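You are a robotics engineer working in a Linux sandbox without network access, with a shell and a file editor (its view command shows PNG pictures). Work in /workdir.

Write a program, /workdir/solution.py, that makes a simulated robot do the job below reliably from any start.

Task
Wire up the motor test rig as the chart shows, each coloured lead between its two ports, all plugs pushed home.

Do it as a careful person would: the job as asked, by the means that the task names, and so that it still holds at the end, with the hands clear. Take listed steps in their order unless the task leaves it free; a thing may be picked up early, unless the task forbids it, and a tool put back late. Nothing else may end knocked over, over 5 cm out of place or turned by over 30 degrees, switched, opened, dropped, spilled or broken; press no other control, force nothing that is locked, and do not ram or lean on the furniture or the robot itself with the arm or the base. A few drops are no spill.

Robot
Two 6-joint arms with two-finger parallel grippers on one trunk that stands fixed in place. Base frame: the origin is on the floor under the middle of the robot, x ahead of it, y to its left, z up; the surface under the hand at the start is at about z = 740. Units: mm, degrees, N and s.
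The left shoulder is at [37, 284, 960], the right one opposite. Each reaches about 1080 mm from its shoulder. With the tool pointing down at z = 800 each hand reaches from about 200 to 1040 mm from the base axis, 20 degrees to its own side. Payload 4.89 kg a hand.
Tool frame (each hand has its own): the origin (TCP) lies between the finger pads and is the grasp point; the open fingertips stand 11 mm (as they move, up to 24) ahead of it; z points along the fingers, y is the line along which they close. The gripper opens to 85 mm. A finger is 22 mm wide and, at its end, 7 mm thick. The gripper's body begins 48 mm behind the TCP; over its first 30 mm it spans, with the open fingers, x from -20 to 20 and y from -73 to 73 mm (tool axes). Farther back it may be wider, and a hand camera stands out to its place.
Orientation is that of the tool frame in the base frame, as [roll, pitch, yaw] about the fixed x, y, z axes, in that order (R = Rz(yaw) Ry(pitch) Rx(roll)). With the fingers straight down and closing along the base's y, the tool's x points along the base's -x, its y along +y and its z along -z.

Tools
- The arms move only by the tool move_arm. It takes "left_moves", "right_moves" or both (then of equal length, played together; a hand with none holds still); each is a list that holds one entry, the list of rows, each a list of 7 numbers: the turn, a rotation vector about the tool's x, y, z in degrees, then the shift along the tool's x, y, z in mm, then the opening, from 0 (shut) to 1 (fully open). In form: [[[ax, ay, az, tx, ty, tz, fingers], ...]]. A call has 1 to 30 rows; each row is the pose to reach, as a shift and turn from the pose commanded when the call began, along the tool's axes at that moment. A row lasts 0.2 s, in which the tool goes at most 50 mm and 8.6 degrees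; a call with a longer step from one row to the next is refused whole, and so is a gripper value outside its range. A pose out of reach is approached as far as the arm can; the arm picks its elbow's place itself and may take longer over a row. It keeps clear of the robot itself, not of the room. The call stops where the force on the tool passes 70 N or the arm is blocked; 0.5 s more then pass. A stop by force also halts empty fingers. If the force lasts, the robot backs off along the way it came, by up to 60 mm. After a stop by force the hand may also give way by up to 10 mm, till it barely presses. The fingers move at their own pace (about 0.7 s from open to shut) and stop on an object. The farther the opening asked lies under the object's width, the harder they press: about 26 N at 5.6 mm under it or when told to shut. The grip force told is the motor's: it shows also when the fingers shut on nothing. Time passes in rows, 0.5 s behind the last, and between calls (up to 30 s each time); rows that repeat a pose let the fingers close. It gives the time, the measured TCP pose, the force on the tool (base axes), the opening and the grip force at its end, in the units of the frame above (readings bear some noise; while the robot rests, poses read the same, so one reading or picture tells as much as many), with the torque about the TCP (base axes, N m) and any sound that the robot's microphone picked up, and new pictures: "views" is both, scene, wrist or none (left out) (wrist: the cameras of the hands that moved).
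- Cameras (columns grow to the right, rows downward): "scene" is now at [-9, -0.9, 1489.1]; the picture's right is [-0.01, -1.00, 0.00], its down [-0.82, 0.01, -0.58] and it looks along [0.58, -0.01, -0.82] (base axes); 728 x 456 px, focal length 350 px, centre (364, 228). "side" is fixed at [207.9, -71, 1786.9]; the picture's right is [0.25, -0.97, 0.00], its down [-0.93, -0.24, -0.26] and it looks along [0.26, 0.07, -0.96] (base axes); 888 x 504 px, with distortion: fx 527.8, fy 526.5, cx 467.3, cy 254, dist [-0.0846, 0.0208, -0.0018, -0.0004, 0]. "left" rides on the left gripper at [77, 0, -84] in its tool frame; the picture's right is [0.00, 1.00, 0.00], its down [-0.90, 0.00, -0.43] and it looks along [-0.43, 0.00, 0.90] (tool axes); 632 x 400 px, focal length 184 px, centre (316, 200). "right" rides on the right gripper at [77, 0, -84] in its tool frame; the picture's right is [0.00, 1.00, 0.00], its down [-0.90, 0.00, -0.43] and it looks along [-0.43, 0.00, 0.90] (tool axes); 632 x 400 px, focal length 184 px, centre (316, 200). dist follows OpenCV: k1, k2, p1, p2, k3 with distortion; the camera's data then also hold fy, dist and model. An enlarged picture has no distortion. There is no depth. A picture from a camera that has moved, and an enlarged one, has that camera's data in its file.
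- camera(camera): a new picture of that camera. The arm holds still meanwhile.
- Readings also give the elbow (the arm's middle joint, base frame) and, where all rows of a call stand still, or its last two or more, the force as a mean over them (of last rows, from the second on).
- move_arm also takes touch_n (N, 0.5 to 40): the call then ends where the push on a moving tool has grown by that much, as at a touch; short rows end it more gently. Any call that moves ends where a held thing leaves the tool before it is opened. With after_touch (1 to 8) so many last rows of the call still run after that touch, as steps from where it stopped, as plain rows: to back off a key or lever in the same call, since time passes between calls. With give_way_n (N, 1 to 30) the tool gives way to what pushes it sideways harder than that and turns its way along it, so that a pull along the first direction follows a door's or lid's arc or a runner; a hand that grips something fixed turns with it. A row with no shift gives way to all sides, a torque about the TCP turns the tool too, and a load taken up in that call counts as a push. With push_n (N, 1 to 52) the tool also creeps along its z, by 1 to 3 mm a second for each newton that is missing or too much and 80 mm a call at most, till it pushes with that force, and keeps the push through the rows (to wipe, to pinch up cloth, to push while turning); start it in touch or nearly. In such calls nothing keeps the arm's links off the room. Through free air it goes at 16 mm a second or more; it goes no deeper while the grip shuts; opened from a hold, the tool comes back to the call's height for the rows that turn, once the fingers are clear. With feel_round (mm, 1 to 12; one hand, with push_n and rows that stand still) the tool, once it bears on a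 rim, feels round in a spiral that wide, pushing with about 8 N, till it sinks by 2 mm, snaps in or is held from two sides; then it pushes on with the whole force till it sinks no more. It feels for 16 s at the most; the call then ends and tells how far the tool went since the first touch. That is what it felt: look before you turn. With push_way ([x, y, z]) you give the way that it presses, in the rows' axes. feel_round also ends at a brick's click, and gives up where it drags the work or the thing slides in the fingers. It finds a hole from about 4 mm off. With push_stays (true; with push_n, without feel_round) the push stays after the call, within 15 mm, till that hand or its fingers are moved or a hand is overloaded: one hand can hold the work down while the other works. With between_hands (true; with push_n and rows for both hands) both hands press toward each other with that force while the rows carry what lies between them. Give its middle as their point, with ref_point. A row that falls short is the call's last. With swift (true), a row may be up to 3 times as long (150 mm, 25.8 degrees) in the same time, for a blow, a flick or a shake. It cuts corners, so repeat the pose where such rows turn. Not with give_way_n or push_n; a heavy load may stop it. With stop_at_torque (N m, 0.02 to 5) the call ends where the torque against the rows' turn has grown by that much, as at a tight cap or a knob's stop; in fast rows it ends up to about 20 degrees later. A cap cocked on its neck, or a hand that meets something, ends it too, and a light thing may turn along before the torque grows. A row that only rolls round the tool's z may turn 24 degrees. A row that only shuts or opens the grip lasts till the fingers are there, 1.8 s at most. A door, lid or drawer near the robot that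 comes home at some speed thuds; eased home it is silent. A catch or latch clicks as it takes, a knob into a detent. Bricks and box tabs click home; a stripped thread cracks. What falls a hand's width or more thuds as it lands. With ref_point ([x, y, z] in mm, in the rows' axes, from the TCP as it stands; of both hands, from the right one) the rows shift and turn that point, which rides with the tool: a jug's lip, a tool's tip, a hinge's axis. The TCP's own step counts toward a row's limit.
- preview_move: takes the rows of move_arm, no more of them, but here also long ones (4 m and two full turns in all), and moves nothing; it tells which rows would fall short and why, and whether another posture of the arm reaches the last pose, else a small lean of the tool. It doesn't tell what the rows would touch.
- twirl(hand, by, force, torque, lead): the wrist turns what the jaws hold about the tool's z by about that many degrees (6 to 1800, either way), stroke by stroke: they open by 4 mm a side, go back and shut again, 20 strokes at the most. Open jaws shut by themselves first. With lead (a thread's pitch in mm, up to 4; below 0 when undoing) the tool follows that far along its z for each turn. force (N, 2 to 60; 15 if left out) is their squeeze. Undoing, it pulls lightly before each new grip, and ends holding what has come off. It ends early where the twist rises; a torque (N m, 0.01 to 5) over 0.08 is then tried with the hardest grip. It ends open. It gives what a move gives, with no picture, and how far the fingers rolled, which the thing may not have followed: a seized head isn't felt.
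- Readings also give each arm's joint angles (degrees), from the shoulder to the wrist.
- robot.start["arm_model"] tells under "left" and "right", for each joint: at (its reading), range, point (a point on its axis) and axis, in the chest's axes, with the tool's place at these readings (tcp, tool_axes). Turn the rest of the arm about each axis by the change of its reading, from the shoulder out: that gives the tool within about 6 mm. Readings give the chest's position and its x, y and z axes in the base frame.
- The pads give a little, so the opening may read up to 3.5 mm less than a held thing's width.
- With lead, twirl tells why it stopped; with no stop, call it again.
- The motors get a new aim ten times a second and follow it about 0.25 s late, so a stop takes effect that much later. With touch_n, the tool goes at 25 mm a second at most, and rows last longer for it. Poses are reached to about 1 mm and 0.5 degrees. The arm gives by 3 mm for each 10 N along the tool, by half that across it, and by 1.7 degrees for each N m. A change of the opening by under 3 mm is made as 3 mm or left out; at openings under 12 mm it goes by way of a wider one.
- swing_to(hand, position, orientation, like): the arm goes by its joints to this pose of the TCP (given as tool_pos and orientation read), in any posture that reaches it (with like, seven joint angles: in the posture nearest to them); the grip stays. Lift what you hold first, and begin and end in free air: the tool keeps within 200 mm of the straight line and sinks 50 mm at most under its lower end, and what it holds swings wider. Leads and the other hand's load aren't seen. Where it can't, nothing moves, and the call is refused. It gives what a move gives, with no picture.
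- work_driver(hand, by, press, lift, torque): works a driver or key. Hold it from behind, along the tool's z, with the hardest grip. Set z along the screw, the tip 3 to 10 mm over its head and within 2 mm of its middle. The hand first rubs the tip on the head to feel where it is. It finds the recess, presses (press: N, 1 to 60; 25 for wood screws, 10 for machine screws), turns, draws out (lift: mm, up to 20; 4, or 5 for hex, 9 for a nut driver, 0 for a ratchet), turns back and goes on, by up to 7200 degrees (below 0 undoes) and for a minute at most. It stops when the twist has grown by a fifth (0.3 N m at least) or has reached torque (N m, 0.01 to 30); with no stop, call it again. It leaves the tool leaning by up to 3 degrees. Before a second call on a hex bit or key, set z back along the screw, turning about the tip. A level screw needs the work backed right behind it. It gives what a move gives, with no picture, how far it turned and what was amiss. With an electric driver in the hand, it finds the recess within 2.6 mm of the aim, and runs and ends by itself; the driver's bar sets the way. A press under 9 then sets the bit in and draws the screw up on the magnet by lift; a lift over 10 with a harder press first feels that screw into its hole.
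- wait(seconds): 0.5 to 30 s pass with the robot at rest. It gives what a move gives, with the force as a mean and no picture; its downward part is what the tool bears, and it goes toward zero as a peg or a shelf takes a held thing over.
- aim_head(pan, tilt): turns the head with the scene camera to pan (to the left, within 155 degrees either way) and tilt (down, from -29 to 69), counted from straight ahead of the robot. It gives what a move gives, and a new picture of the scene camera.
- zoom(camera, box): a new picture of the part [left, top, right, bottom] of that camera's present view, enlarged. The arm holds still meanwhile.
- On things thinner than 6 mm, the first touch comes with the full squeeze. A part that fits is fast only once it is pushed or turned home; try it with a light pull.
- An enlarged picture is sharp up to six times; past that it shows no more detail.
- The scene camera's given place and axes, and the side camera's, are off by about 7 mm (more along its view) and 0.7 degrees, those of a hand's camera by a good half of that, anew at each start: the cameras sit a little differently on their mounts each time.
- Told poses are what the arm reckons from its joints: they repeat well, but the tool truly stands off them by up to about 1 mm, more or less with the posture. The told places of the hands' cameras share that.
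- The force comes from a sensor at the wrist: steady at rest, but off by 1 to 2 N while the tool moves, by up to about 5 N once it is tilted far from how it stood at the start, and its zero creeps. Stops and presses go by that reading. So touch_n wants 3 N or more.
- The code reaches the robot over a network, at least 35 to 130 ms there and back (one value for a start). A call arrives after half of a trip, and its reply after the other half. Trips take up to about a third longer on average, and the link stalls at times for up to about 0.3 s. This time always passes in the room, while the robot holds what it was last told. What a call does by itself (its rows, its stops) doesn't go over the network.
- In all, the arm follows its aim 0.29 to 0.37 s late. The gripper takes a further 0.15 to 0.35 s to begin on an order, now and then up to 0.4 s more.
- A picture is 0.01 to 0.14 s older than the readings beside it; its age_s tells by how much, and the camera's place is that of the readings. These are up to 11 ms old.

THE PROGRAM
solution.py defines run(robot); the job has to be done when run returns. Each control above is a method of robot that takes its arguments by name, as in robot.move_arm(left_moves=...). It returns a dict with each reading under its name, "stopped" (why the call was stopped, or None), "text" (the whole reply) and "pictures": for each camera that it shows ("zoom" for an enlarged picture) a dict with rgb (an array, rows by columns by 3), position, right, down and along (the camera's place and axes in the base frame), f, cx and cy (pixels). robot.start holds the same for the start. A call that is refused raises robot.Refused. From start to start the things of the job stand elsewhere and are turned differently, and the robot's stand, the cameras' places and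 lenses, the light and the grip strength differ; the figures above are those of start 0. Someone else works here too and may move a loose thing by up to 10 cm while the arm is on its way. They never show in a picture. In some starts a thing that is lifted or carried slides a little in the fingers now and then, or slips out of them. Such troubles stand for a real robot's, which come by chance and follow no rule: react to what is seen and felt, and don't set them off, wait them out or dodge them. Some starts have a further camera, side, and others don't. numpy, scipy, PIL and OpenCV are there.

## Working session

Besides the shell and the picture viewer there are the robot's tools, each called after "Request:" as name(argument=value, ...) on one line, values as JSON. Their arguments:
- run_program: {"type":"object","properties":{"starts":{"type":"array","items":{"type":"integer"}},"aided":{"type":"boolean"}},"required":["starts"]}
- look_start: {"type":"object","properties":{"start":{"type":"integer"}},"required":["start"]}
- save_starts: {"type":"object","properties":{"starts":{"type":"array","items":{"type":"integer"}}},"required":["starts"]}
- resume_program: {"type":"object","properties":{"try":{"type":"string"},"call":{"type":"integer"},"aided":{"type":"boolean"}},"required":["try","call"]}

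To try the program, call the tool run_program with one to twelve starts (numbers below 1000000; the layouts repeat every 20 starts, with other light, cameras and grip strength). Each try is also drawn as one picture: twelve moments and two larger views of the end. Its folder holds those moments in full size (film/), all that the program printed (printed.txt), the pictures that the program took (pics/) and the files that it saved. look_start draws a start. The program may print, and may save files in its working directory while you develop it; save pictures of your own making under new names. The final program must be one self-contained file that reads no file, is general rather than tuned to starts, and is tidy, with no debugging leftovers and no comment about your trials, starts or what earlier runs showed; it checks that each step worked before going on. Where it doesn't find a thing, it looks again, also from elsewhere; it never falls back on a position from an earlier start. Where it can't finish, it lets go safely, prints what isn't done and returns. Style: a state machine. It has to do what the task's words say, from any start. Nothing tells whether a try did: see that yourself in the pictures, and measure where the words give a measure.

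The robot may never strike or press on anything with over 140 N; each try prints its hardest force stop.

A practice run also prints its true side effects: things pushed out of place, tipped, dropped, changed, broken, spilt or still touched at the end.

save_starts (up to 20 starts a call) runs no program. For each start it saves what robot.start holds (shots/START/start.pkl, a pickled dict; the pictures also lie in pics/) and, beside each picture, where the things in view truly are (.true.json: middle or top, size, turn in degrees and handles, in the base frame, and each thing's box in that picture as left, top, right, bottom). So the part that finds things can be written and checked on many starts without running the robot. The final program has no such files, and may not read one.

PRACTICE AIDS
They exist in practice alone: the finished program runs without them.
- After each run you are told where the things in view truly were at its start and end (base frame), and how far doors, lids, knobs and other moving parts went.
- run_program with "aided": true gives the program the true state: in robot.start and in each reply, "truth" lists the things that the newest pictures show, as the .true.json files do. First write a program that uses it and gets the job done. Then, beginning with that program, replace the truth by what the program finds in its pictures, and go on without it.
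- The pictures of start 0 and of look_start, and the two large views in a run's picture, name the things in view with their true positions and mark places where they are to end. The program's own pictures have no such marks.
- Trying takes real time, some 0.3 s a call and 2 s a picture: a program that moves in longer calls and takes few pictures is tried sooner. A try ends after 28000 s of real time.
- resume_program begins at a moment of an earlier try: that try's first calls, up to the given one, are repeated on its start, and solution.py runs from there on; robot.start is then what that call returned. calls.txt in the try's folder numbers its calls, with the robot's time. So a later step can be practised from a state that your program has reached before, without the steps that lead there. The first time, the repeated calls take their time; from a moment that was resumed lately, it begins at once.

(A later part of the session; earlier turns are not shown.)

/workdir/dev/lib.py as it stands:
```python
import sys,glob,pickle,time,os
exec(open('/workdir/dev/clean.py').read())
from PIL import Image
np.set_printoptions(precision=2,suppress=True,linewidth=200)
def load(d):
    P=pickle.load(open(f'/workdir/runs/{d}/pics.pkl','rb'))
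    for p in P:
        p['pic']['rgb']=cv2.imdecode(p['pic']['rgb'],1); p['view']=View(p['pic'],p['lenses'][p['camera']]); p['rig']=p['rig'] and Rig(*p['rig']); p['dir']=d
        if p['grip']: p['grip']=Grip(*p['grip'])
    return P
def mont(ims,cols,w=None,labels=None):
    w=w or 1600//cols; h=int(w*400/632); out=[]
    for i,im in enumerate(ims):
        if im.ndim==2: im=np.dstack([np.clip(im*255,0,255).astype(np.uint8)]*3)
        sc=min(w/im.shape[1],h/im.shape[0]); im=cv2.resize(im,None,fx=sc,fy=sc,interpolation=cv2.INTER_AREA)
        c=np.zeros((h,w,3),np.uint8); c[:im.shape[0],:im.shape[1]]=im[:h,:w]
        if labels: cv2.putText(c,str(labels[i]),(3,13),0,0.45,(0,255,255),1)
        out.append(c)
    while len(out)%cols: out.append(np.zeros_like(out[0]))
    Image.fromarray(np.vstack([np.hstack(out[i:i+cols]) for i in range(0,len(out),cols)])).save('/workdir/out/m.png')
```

View /workdir/runs/029_start309/film.png

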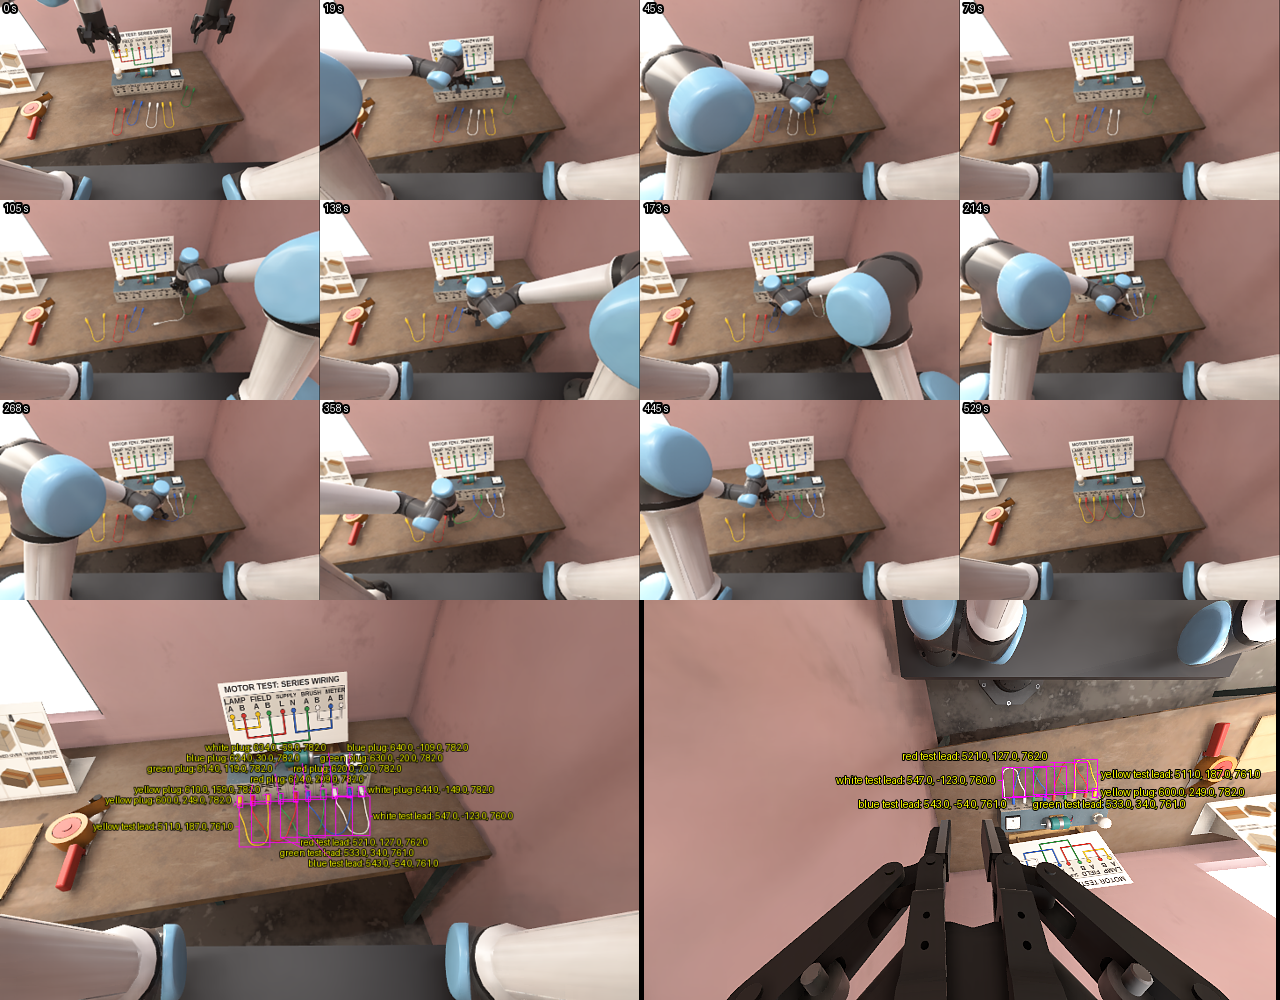

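Request:
run_program(starts=[310,311,312,313,314,315,316,317,318,319])

```text
start 310: the program ran to its end; ended at 509 s after 309 calls; force stops 0; side effects: none; picture: runs/030_start310/film.png
truly, at the start (base frame, mm): yellow test lead middle [511.0, -145.0, 743.0]; yellow plug middle [609.0, -111.0, 747.0], turned -85.0 degrees; yellow plug middle [613.0, -161.0, 747.0], turned -85.0 degrees; red test lead middle [498.0, 245.0, 743.0]; red plug middle [599.0, 265.0, 747.0], turned -93.0 degrees; red plug middle [596.0, 215.0, 747.0], turned -93.0 degrees; green test lead middle [504.0, -305.0, 743.0]; green plug middle [568.0, -225.0, 747.0], turned -53.0 degrees; green plug middle [598.0, -265.0, 747.0], turned -53.0 degrees; blue test lead middle [488.0, 49.0, 743.0]; blue plug middle [575.0, 102.0, 747.0], turned -73.0 degrees; blue plug middle [590.0, 54.0, 747.0], turned -73.0 degrees; white test lead middle [477.0, -30.0, 743.0]; white plug middle [573.0, 5.0, 747.0], turned -84.0 degrees; white plug middle [578.0, -44.0, 747.0], turned -84.0 degrees; motor test rig middle [731.0, -6.0, 830.0], turned -81.0 degrees
truly, at the end (base frame, mm): yellow test lead middle [550.0, 124.0, 772.0]; yellow plug middle [648.0, 92.0, 782.0], turned -81.0 degrees; yellow plug middle [634.0, 181.0, 782.0], turned 105.0 degrees; red test lead middle [561.0, 56.0, 762.0]; red plug middle [640.0, 141.0, 782.0], turned -81.0 degrees; red plug middle [662.0, 3.0, 782.0], turned -81.0 degrees; green test lead middle [576.0, -35.0, 761.0]; green plug middle [654.0, 53.0, 782.0], turned -81.0 degrees; green plug middle [676.0, -86.0, 782.0], turned -81.0 degrees; blue test lead middle [590.0, -122.0, 761.0]; blue plug middle [668.0, -36.0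, 782.0], turned -81.0 degrees; blue plug middle [690.0, -174.0, 782.0], turned -81.0 degrees; white test lead middle [597.0, -191.0, 760.0]; white plug middle [682.0, -125.0, 782.0], turned -81.0 degrees; white plug middle [696.0, -214.0, 782.0], turned -81.0 degrees
All five leads are wired and pushed home.

start 311: the program ran to its end; ended at 467 s after 287 calls; force stops 0; side effects: none; picture: runs/030_start311/film.png
truly, at the start (base frame, mm): yellow test lead middle [411.0, -67.0, 743.0]; yellow plug middle [513.0, -55.0, 747.0], turned -97.0 degrees; yellow plug middle [506.0, -105.0, 747.0], turned -97.0 degrees; red test lead middle [337.0, 211.0, 743.0]; red plug middle [437.0, 234.0, 747.0], turned -91.0 degrees; red plug middle [437.0, 184.0, 747.0], turned -91.0 degrees; green test lead middle [484.0, -261.0, 743.0]; green plug middle [570.0, -207.0, 747.0], turned -72.0 degrees; green plug middle [586.0, -255.0, 747.0], turned -72.0 degrees; blue test lead middle [399.0, 88.0, 743.0]; blue plug middle [489.0, 135.0, 747.0], turned -77.0 degrees; blue plug middle [501.0, 86.0, 747.0], turned -77.0 degrees; white test lead middle [408.0, 0.0, 743.0]; white plug middle [507.0, 28.0, 747.0], turned -88.0 degrees; white plug middle [508.0, -22.0, 747.0], turned -88.0 degrees; motor test rig middle [683.0, 61.0, 830.0], turned -83.0 degrees
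truly, at the end (base frame, mm): yellow test lead middle [504.0, 190.0, 761.0]; yellow plug middle [592.0, 251.0, 782.0], turned -83.0 degrees; yellow plug middle [603.0, 162.0, 782.0], turned -83.0 degrees; red test lead middle [515.0, 128.0, 762.0]; red plug middle [597.0, 211.0, 782.0], turned -83.0 degrees; red plug middle [614.0, 73.0, 782.0], turned -83.0 degrees; green test lead middle [527.0, 37.0, 761.0]; green plug middle [608.0, 122.0, 782.0], turned -83.0 degrees; green plug middle [625.0, -17.0, 782.0], turned -83.0 degrees; blue test lead middle [538.0, -51.0, 762.0]; blue plug middle [619.0, 33.0, 782.0], turned -83.0 degrees; blue plug middle [636.0, -106.0, 782.0], turned -83.0 degrees; white test lead middle [541.0, -116.0, 761.0]; white plug middle [630.0, -56.0, 782.0], turned -83.0 degrees; white plug middle [641.0, -146.0, 782.0], turned -83.0 degrees
All five leads are wired and pushed home.

start 312: the program ran to its end; ended at 495 s after 289 calls; force stops 0; side effects: none; picture: runs/030_start312/film.png
truly, at the start (base frame, mm): yellow test lead middle [546.0, -110.0, 743.0]; yellow plug middle [643.0, -70.0, 747.0], turned -77.0 degrees; yellow plug middle [645.0, -116.0, 747.0], turned -79.0 degrees; red test lead middle [548.0, 243.0, 743.0]; red plug middle [618.0, 318.0, 747.0], turned -57.0 degrees; red plug middle [645.0, 276.0, 747.0], turned -57.0 degrees; green test lead middle [526.0, -203.0, 743.0]; green plug middle [620.0, -175.0, 747.0], turned -87.0 degrees; green plug middle [629.0, -217.0, 747.0], turned -86.0 degrees; blue test lead middle [526.0, 152.0, 743.0]; blue plug middle [626.0, 136.0, 747.0], turned -113.0 degrees; blue plug middle [607.0, 90.0, 747.0], turned -113.0 degrees; white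 test lead middle [539.0, 18.0, 743.0]; white plug middle [638.0, 41.0, 747.0], turned -91.0 degrees; white plug middle [637.0, -9.0, 747.0], turned -91.0 degrees; motor test rig middle [795.0, 36.0, 830.0], turned -93.0 degrees
truly, at the end (base frame, mm): yellow test lead middle [642.0, 194.0, 761.0]; yellow plug middle [740.0, 240.0, 782.0], turned -93.0 degrees; yellow plug middle [735.0, 150.0, 782.0], turned -94.0 degrees; red test lead middle [642.0, 133.0, 762.0]; red plug middle [738.0, 200.0, 782.0], turned -93.0 degrees; red plug middle [729.0, 60.0, 782.0], turned -94.0 degrees; green test lead middle [638.0, 41.0, 761.0]; green plug middle [732.0, 110.0, 782.0], turned -93.0 degrees; green plug middle [724.0, -29.0, 782.0], turned -94.0 degrees; blue test lead middle [632.0, -47.0, 761.0]; blue plug middle [727.0, 20.0, 782.0], turned -93.0 degrees; blue plug middle [719.0, -119.0, 782.0], turned -94.0 degrees; white test lead middle [625.0, -117.0, 760.0]; white plug middle [721.0, -69.0, 782.0], turned -94.0 degrees; white plug middle [716.0, -159.0, 782.0], turned -93.0 degrees
All five leads are wired and pushed home.

start 313: the program ran to its end; ended at 464 s after 288 calls; force stops 0; side effects: none; picture: runs/030_start313/film.png
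truly, at the start (base frame, mm): yellow test lead middle [368.0, -165.0, 743.0]; yellow plug middle [471.0, -156.0, 747.0], turned -99.0 degrees; yellow plug middle [462.0, -206.0, 747.0], turned -99.0 degrees; red test lead middle [348.0, 179.0, 743.0]; red plug middle [448.0, 200.0, 747.0], turned -92.0 degrees; red plug middle [447.0, 150.0, 747.0], turned -92.0 degrees; green test lead middle [471.0, -388.0, 743.0]; green plug middle [537.0, -310.0, 747.0], turned -54.0 degrees; green plug middle [566.0, -351.0, 747.0], turned -54.0 degrees; blue test lead middle [380.0, 6.0, 743.0]; blue plug middle [475.0, 43.0, 747.0], turned -83.0 degrees; blue plug middle [481.0, -6.0, 747.0], turned -83.0 degrees; white test lead middle [385.0, -97.0, 743.0]; white plug middle [479.0, -57.0, 747.0], turned -81.0 degrees; white plug middle [486.0, -106.0, 747.0], turned -81.0 degrees; motor test rig middle [631.0, -56.0, 830.0], turned -81.0 degrees
truly, at the end (base frame, mm): yellow test lead middle [448.0, 65.0, 761.0]; yellow plug middle [534.0, 131.0, 782.0], turned -81.0 degrees; yellow plug middle [548.0, 42.0, 782.0], turned -81.0 degrees; red test lead middle [461.0, 6.0, 762.0]; red plug middle [540.0, 91.0, 782.0], turned -81.0 degrees; red plug middle [562.0, -47.0, 782.0], turned -81.0 degrees; green test lead middle [477.0, -85.0, 761.0]; green plug middle [554.0, 3.0, 782.0], turned -81.0 degrees; green plug middle [576.0, -136.0, 782.0], turned -81.0 degrees; blue test lead middle [490.0, -172.0, 761.0]; blue plug middle [568.0, -86.0, 782.0], turned -81.0 degrees; blue plug middle [590.0, -224.0, 782.0], turned -81.0 degrees; white test lead middle [496.0, -237.0, 761.0]; white plug middle [582.0, -175.0, 782.0], turned -81.0 degrees; white plug middle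 [596.0, -264.0, 782.0], turned -81.0 degrees
All five leads are wired and pushed home.

start 314: the program ran to its end; ended at 512 s after 309 calls; force stops 0; side effects: none; picture: runs/030_start314/film.png
truly, at the start (base frame, mm): yellow test lead middle [532.0, -67.0, 743.0]; yellow plug middle [632.0, -75.0, 747.0], turned -109.0 degrees; yellow plug middle [625.0, -111.0, 747.0], turned -103.0 degrees; red test lead middle [481.0, 235.0, 743.0]; red plug middle [565.0, 295.0, 747.0], turned -69.0 degrees; red plug middle [583.0, 248.0, 747.0], turned -69.0 degrees; green test lead middle [468.0, -198.0, 743.0]; green plug middle [565.0, -163.0, 747.0], turned -84.0 degrees; green plug middle [569.0, -213.0, 747.0], turned -84.0 degrees; blue test lead middle [525.0, 79.0, 743.0]; blue plug middle [610.0, 137.0, 747.0], turned -70.0 degrees; blue plug middle [627.0, 90.0, 747.0], turned -70.0 degrees; white test lead middle [520.0, 4.0, 743.0]; white plug middle [619.0, 28.0, 747.0], turned -89.0 degrees; white plug middle [619.0, -7.0, 747.0], turned -82.0 degrees; motor test rig middle [754.0, 18.0, 830.0], turned -92.0 degrees
truly, at the end (base frame, mm): yellow test lead middle [597.0, 172.0, 761.0]; yellow plug middle [694.0, 220.0, 782.0], turned -92.0 degrees; yellow plug middle [691.0, 130.0, 782.0], turned -92.0 degrees; red test lead middle [599.0, 110.0, 762.0]; red plug middle [692.0, 180.0, 782.0], turned -92.0 degrees; red plug middle [688.0, 40.0, 782.0], turned -92.0 degrees; green test lead middle [597.0, 19.0, 761.0]; green plug middle [690.0, 90.0, 782.0], turned -91.0 degrees; green plug middle [685.0, -50.0, 782.0], turned -92.0 degrees; blue test lead middle [594.0, -70.0, 761.0]; blue plug middle [687.0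, 0.0, 782.0], turned -92.0 degrees; blue plug middle [682.0, -140.0, 782.0], turned -92.0 degrees; white test lead middle [588.0, -139.0, 760.0]; white plug middle [684.0, -90.0, 782.0], turned -92.0 degrees; white plug middle [681.0, -180.0, 782.0], turned -92.0 degrees
All five leads are wired and pushed home.

start 315: the program ran to its end; ended at 479 s after 290 calls; force stops 0; side effects: none; picture: runs/030_start315/film.png
truly, at the start (base frame, mm): yellow test lead middle [402.0, -84.0, 746.0]; yellow plug middle [490.0, -47.0, 748.0], turned 119.0 degrees; yellow plug middle [500.0, -97.0, 747.0], turned 78.0 degrees; red test lead middle [381.0, 279.0, 743.0]; red plug middle [483.0, 290.0, 747.0], turned -98.0 degrees; red plug middle [476.0, 240.0, 747.0], turned -98.0 degrees; green test lead middle [443.0, -183.0, 743.0]; green plug middle [544.0, -194.0, 747.0], turned -108.0 degrees; green plug middle [527.0, -240.0, 747.0], turned -111.0 degrees; blue test lead middle [412.0, 118.0, 744.0]; blue plug middle [512.0, 169.0, 747.0], turned -72.0 degrees; blue plug middle [504.0, 109.0, 747.0], turned -74.0 degrees; white test lead middle [445.0, 55.0, 744.0]; white plug middle [541.0, 39.0, 747.0], turned -116.0 degrees; white plug middle [533.0, 1.0, 747.0], turned -110.0 degrees; motor test rig middle [681.0, 44.0, 830.0], turned -81.0 degrees
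truly, at the end (base frame, mm): yellow test lead middle [501.0, 169.0, 771.0]; yellow plug middle [584.0, 231.0, 782.0], turned 39.0 degrees; yellow plug middle [598.0, 142.0, 782.0], turned 99.0 degrees; red test lead middle [511.0, 106.0, 762.0]; red plug middle [590.0, 192.0, 782.0], turned -81.0 degrees; red plug middle [612.0, 54.0, 782.0], turned -81.0 degrees; green test lead middle [527.0, 15.0, 761.0]; green plug middle [604.0, 103.0, 782.0], turned -81.0 degrees; green plug middle [626.0, -35.0, 782.0], turned -81.0 degrees; blue test lead middle [549.0, -69.0, 771.0]; blue plug middle [618.0, 14.0, 782.0], turned 100.0 degrees; blue plug middle [640.0, -124.0, 782.0], turned 99.0 degrees; white test lead middle [547.0, -140.0, 760.0]; white plug middle [632.0, -75.0, 782.0], turned -81.0 degrees; white plug middle [646.0, -164.0, 782.0], turned -81.0 degrees
All five leads are wired and pushed home.

start 316: the program ran to its end; ended at 493 s after 309 calls; force stops 0; side effects: none; picture: runs/030_start316/film.png
truly, at the start (base frame, mm): yellow test lead middle [466.0, -81.0, 743.0]; yellow plug middle [564.0, -50.0, 747.0], turned -87.0 degrees; yellow plug middle [567.0, -100.0, 747.0], turned -87.0 degrees; red test lead middle [449.0, 306.0, 743.0]; red plug middle [552.0, 307.0, 747.0], turned -103.0 degrees; red plug middle [540.0, 259.0, 747.0], turned -103.0 degrees; green test lead middle [411.0, -155.0, 743.0]; green plug middle [513.0, -148.0, 747.0], turned -100.0 degrees; green plug middle [504.0, -197.0, 747.0], turned -100.0 degrees; blue test lead middle [430.0, 119.0, 743.0]; blue plug middle [517.0, 173.0, 747.0], turned -72.0 degrees; blue plug middle [532.0, 126.0, 747.0], turned -72.0 degrees; white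 test lead middle [454.0, 17.0, 743.0]; white plug middle [547.0, 60.0, 747.0], turned -79.0 degrees; white plug middle [556.0, 11.0, 747.0], turned -79.0 degrees; motor test rig middle [700.0, 35.0, 830.0], turned -86.0 degrees
truly, at the end (base frame, mm): yellow test lead middle [529.0, 171.0, 761.0]; yellow plug middle [620.0, 230.0, 782.0], turned -86.0 degrees; yellow plug middle [626.0, 140.0, 782.0], turned -86.0 degrees; red test lead middle [536.0, 111.0, 762.0]; red plug middle [623.0, 190.0, 782.0], turned -86.0 degrees; red plug middle [632.0, 50.0, 782.0], turned -86.0 degrees; green test lead middle [543.0, 20.0, 761.0]; green plug middle [629.0, 100.0, 782.0], turned -86.0 degrees; green plug middle [638.0, -40.0, 782.0], turned -86.0 degrees; blue test lead middle [550.0, -69.0, 761.0]; blue plug middle [635.0, 10.0, 782.0], turned -86.0 degrees; blue plug middle [645.0, -130.0, 782.0], turned -86.0 degrees; white test lead middle [551.0, -140.0, 760.0]; white plug middle [641.0, -80.0, 782.0], turned -86.0 degrees; white plug middle [647.0, -170.0, 782.0], turned -86.0 degrees
All five leads are wired and pushed home.

start 317: the program ran to its end; ended at 462 s after 289 calls; force stops 0; side effects: none; picture: runs/030_start317/film.png
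truly, at the start (base frame, mm): yellow test lead middle [452.0, -140.0, 743.0]; yellow plug middle [524.0, -67.0, 747.0], turned -58.0 degrees; yellow plug middle [550.0, -109.0, 747.0], turned -58.0 degrees; red test lead middle [426.0, 252.0, 743.0]; red plug middle [516.0, 301.0, 747.0], turned -75.0 degrees; red plug middle [529.0, 253.0, 747.0], turned -75.0 degrees; green test lead middle [505.0, -218.0, 743.0]; green plug middle [607.0, -220.0, 747.0], turned -105.0 degrees; green plug middle [594.0, -268.0, 747.0], turned -105.0 degrees; blue test lead middle [434.0, 125.0, 743.0]; blue plug middle [522.0, 177.0, 747.0], turned -74.0 degrees; blue plug middle [536.0, 128.0, 747.0], turned -74.0 degrees; white test lead middle [420.0, -1.0, 743.0]; white plug middle [510.0, 49.0, 747.0], turned -75.0 degrees; white plug middle [523.0, 0.0, 747.0], turned -75.0 degrees; motor test rig middle [670.0, 67.0, 830.0], turned -85.0 degrees
truly, at the end (base frame, mm): yellow test lead middle [497.0, 200.0, 761.0]; yellow plug middle [586.0, 260.0, 782.0], turned -85.0 degrees; yellow plug middle [594.0, 171.0, 782.0], turned -85.0 degrees; red test lead middle [505.0, 141.0, 762.0]; red plug middle [590.0, 221.0, 782.0], turned -85.0 degrees; red plug middle [602.0, 81.0, 782.0], turned -85.0 degrees; green test lead middle [515.0, 48.0, 761.0]; green plug middle [598.0, 131.0, 782.0], turned -85.0 degrees; green plug middle [610.0, -9.0, 782.0], turned -85.0 degrees; blue test lead middle [521.0, -39.0, 761.0]; blue plug middle [606.0, 41.0, 782.0], turned -85.0 degrees; blue plug middle [618.0, -98.0, 782.0], turned -85.0 degrees; white test lead middle [524.0, -108.0, 760.0]; white plug middle [613.0, -48.0, 782.0], turned -85.0 degrees; white plug middle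 [621.0, -138.0, 782.0], turned -85.0 degrees
All five leads are wired and pushed home.

start 318: the program ran to its end; ended at 468 s after 287 calls; force stops 0; side effects: none; picture: runs/030_start318/film.png
truly, at the start (base frame, mm): yellow test lead middle [453.0, -132.0, 743.0]; yellow plug middle [546.0, -90.0, 747.0], turned -80.0 degrees; yellow plug middle [555.0, -139.0, 747.0], turned -80.0 degrees; red test lead middle [352.0, 117.0, 743.0]; red plug middle [429.0, 185.0, 747.0], turned -62.0 degrees; red plug middle [452.0, 141.0, 747.0], turned -62.0 degrees; green test lead middle [530.0, -282.0, 743.0]; green plug middle [632.0, -275.0, 747.0], turned -100.0 degrees; green plug middle [623.0, -324.0, 747.0], turned -100.0 degrees; blue test lead middle [444.0, 64.0, 743.0]; blue plug middle [536.0, 107.0, 747.0], turned -78.0 degrees; blue plug middle [548.0, 59.0, 747.0], turned -79.0 degrees; white test lead middle [410.0, -6.0, 743.0]; white plug middle [512.0, 9.0, 747.0], turned -94.0 degrees; white plug middle [505.0, -40.0, 747.0], turned -98.0 degrees; motor test rig middle [681.0, -6.0, 830.0], turned -81.0 degrees
truly, at the end (base frame, mm): yellow test lead middle [498.0, 117.0, 761.0]; yellow plug middle [584.0, 181.0, 782.0], turned -81.0 degrees; yellow plug middle [598.0, 92.0, 782.0], turned -81.0 degrees; red test lead middle [511.0, 55.0, 762.0]; red plug middle [590.0, 141.0, 782.0], turned -81.0 degrees; red plug middle [612.0, 3.0, 782.0], turned -81.0 degrees; green test lead middle [526.0, -35.0, 761.0]; green plug middle [604.0, 53.0, 782.0], turned -81.0 degrees; green plug middle [626.0, -86.0, 782.0], turned -81.0 degrees; blue test lead middle [540.0, -123.0, 761.0]; blue plug middle [618.0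, -36.0, 782.0], turned -81.0 degrees; blue plug middle [640.0, -174.0, 782.0], turned -81.0 degrees; white test lead middle [546.0, -188.0, 761.0]; white plug middle [632.0, -125.0, 782.0], turned -81.0 degrees; white plug middle [646.0, -214.0, 782.0], turned -81.0 degrees
All five leads are wired and pushed home.

start 319: the program ran to its end; ended at 481 s after 289 calls; force stops 0; side effects: none; picture: runs/030_start319/film.png
truly, at the start (base frame, mm): yellow test lead middle [447.0, -76.0, 743.0]; yellow plug middle [547.0, -53.0, 747.0], turned -91.0 degrees; yellow plug middle [546.0, -103.0, 747.0], turned -91.0 degrees; red test lead middle [440.0, 239.0, 744.0]; red plug middle [512.0, 313.0, 747.0], turned -58.0 degrees; red plug middle [539.0, 268.0, 747.0], turned -58.0 degrees; green test lead middle [543.0, -217.0, 743.0]; green plug middle [645.0, -226.0, 747.0], turned -110.0 degrees; green plug middle [628.0, -273.0, 747.0], turned -110.0 degrees; blue test lead middle [446.0, 195.0, 744.0]; blue plug middle [546.0, 177.0, 747.0], turned -111.0 degrees; blue plug middle [534.0, 148.0, 747.0], turned -105.0 degrees; white test lead middle [419.0, 14.0, 743.0]; white plug middle [519.0, 38.0, 747.0], turned -91.0 degrees; white plug middle [518.0, -12.0, 747.0], turned -91.0 degrees; motor test rig middle [685.0, 65.0, 830.0], turned -86.0 degrees
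truly, at the end (base frame, mm): yellow test lead middle [513.0, 201.0, 762.0]; yellow plug middle [604.0, 259.0, 782.0], turned -86.0 degrees; yellow plug middle [611.0, 169.0, 782.0], turned -86.0 degrees; red test lead middle [522.0, 140.0, 766.0]; red plug middle [617.0, 80.0, 782.0], turned 94.0 degrees; red plug middle [607.0, 219.0, 782.0], turned 94.0 degrees; green test lead middle [529.0, 48.0, 761.0]; green plug middle [614.0, 129.0, 782.0], turned -86.0 degrees; green plug middle [624.0, -10.0, 782.0], turned -86.0 degrees; blue test lead middle [536.0, -42.0, 761.0]; blue plug middle [621.0, 40.0, 782.0], turned -86.0 degrees; blue plug middle [631.0, -100.0, 782.0], turned -86.0 degrees; white test lead middle [536.0, -105.0, 761.0]; white plug middle [627.0, -50.0, 782.0], turned -86.0 degrees; white plug middle [634.0, -140.0, 782.0], turned -86.0 degrees
All five leads are wired and pushed home.
```

```bash
cd /workdir; cmp solution.py dev/final_029.py && cmp solution.py runs/030_start319/solution.py && echo same; python - <<'E'
exec(open('dev/lib.py').read())
ims=[];lab=[]
for d in sorted(glob.glob('runs/029_start3*')+glob.glob('runs/030_start3*')):
    f=sorted(glob.glob(d+'/pics/*.png'),key=lambda f:int(os.path.basename(f).split('_')[0]))[-1]
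    ims.append(np.array(Image.open(f).convert('RGB'))); lab.append(d[-3:])
mont(ims,4,labels=lab)
E
```

```text
same
```

View /workdir/out/m.png

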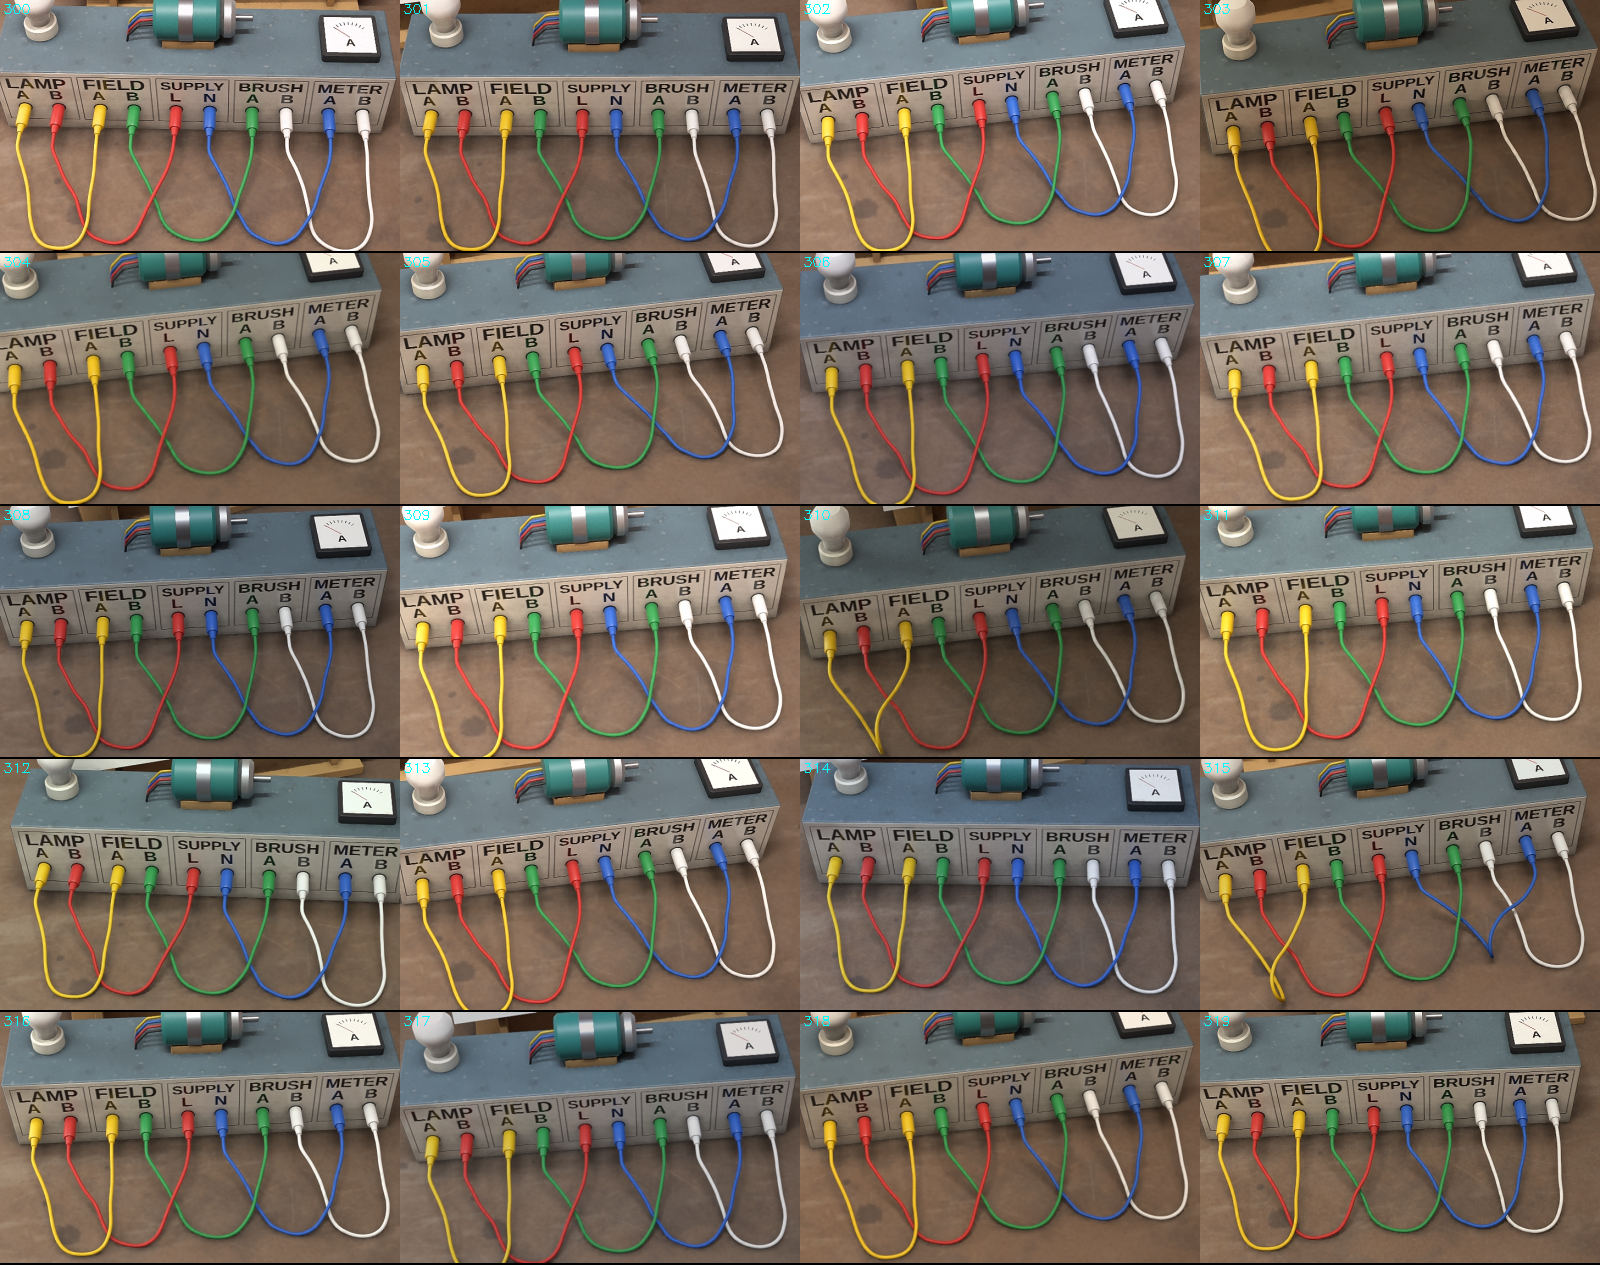

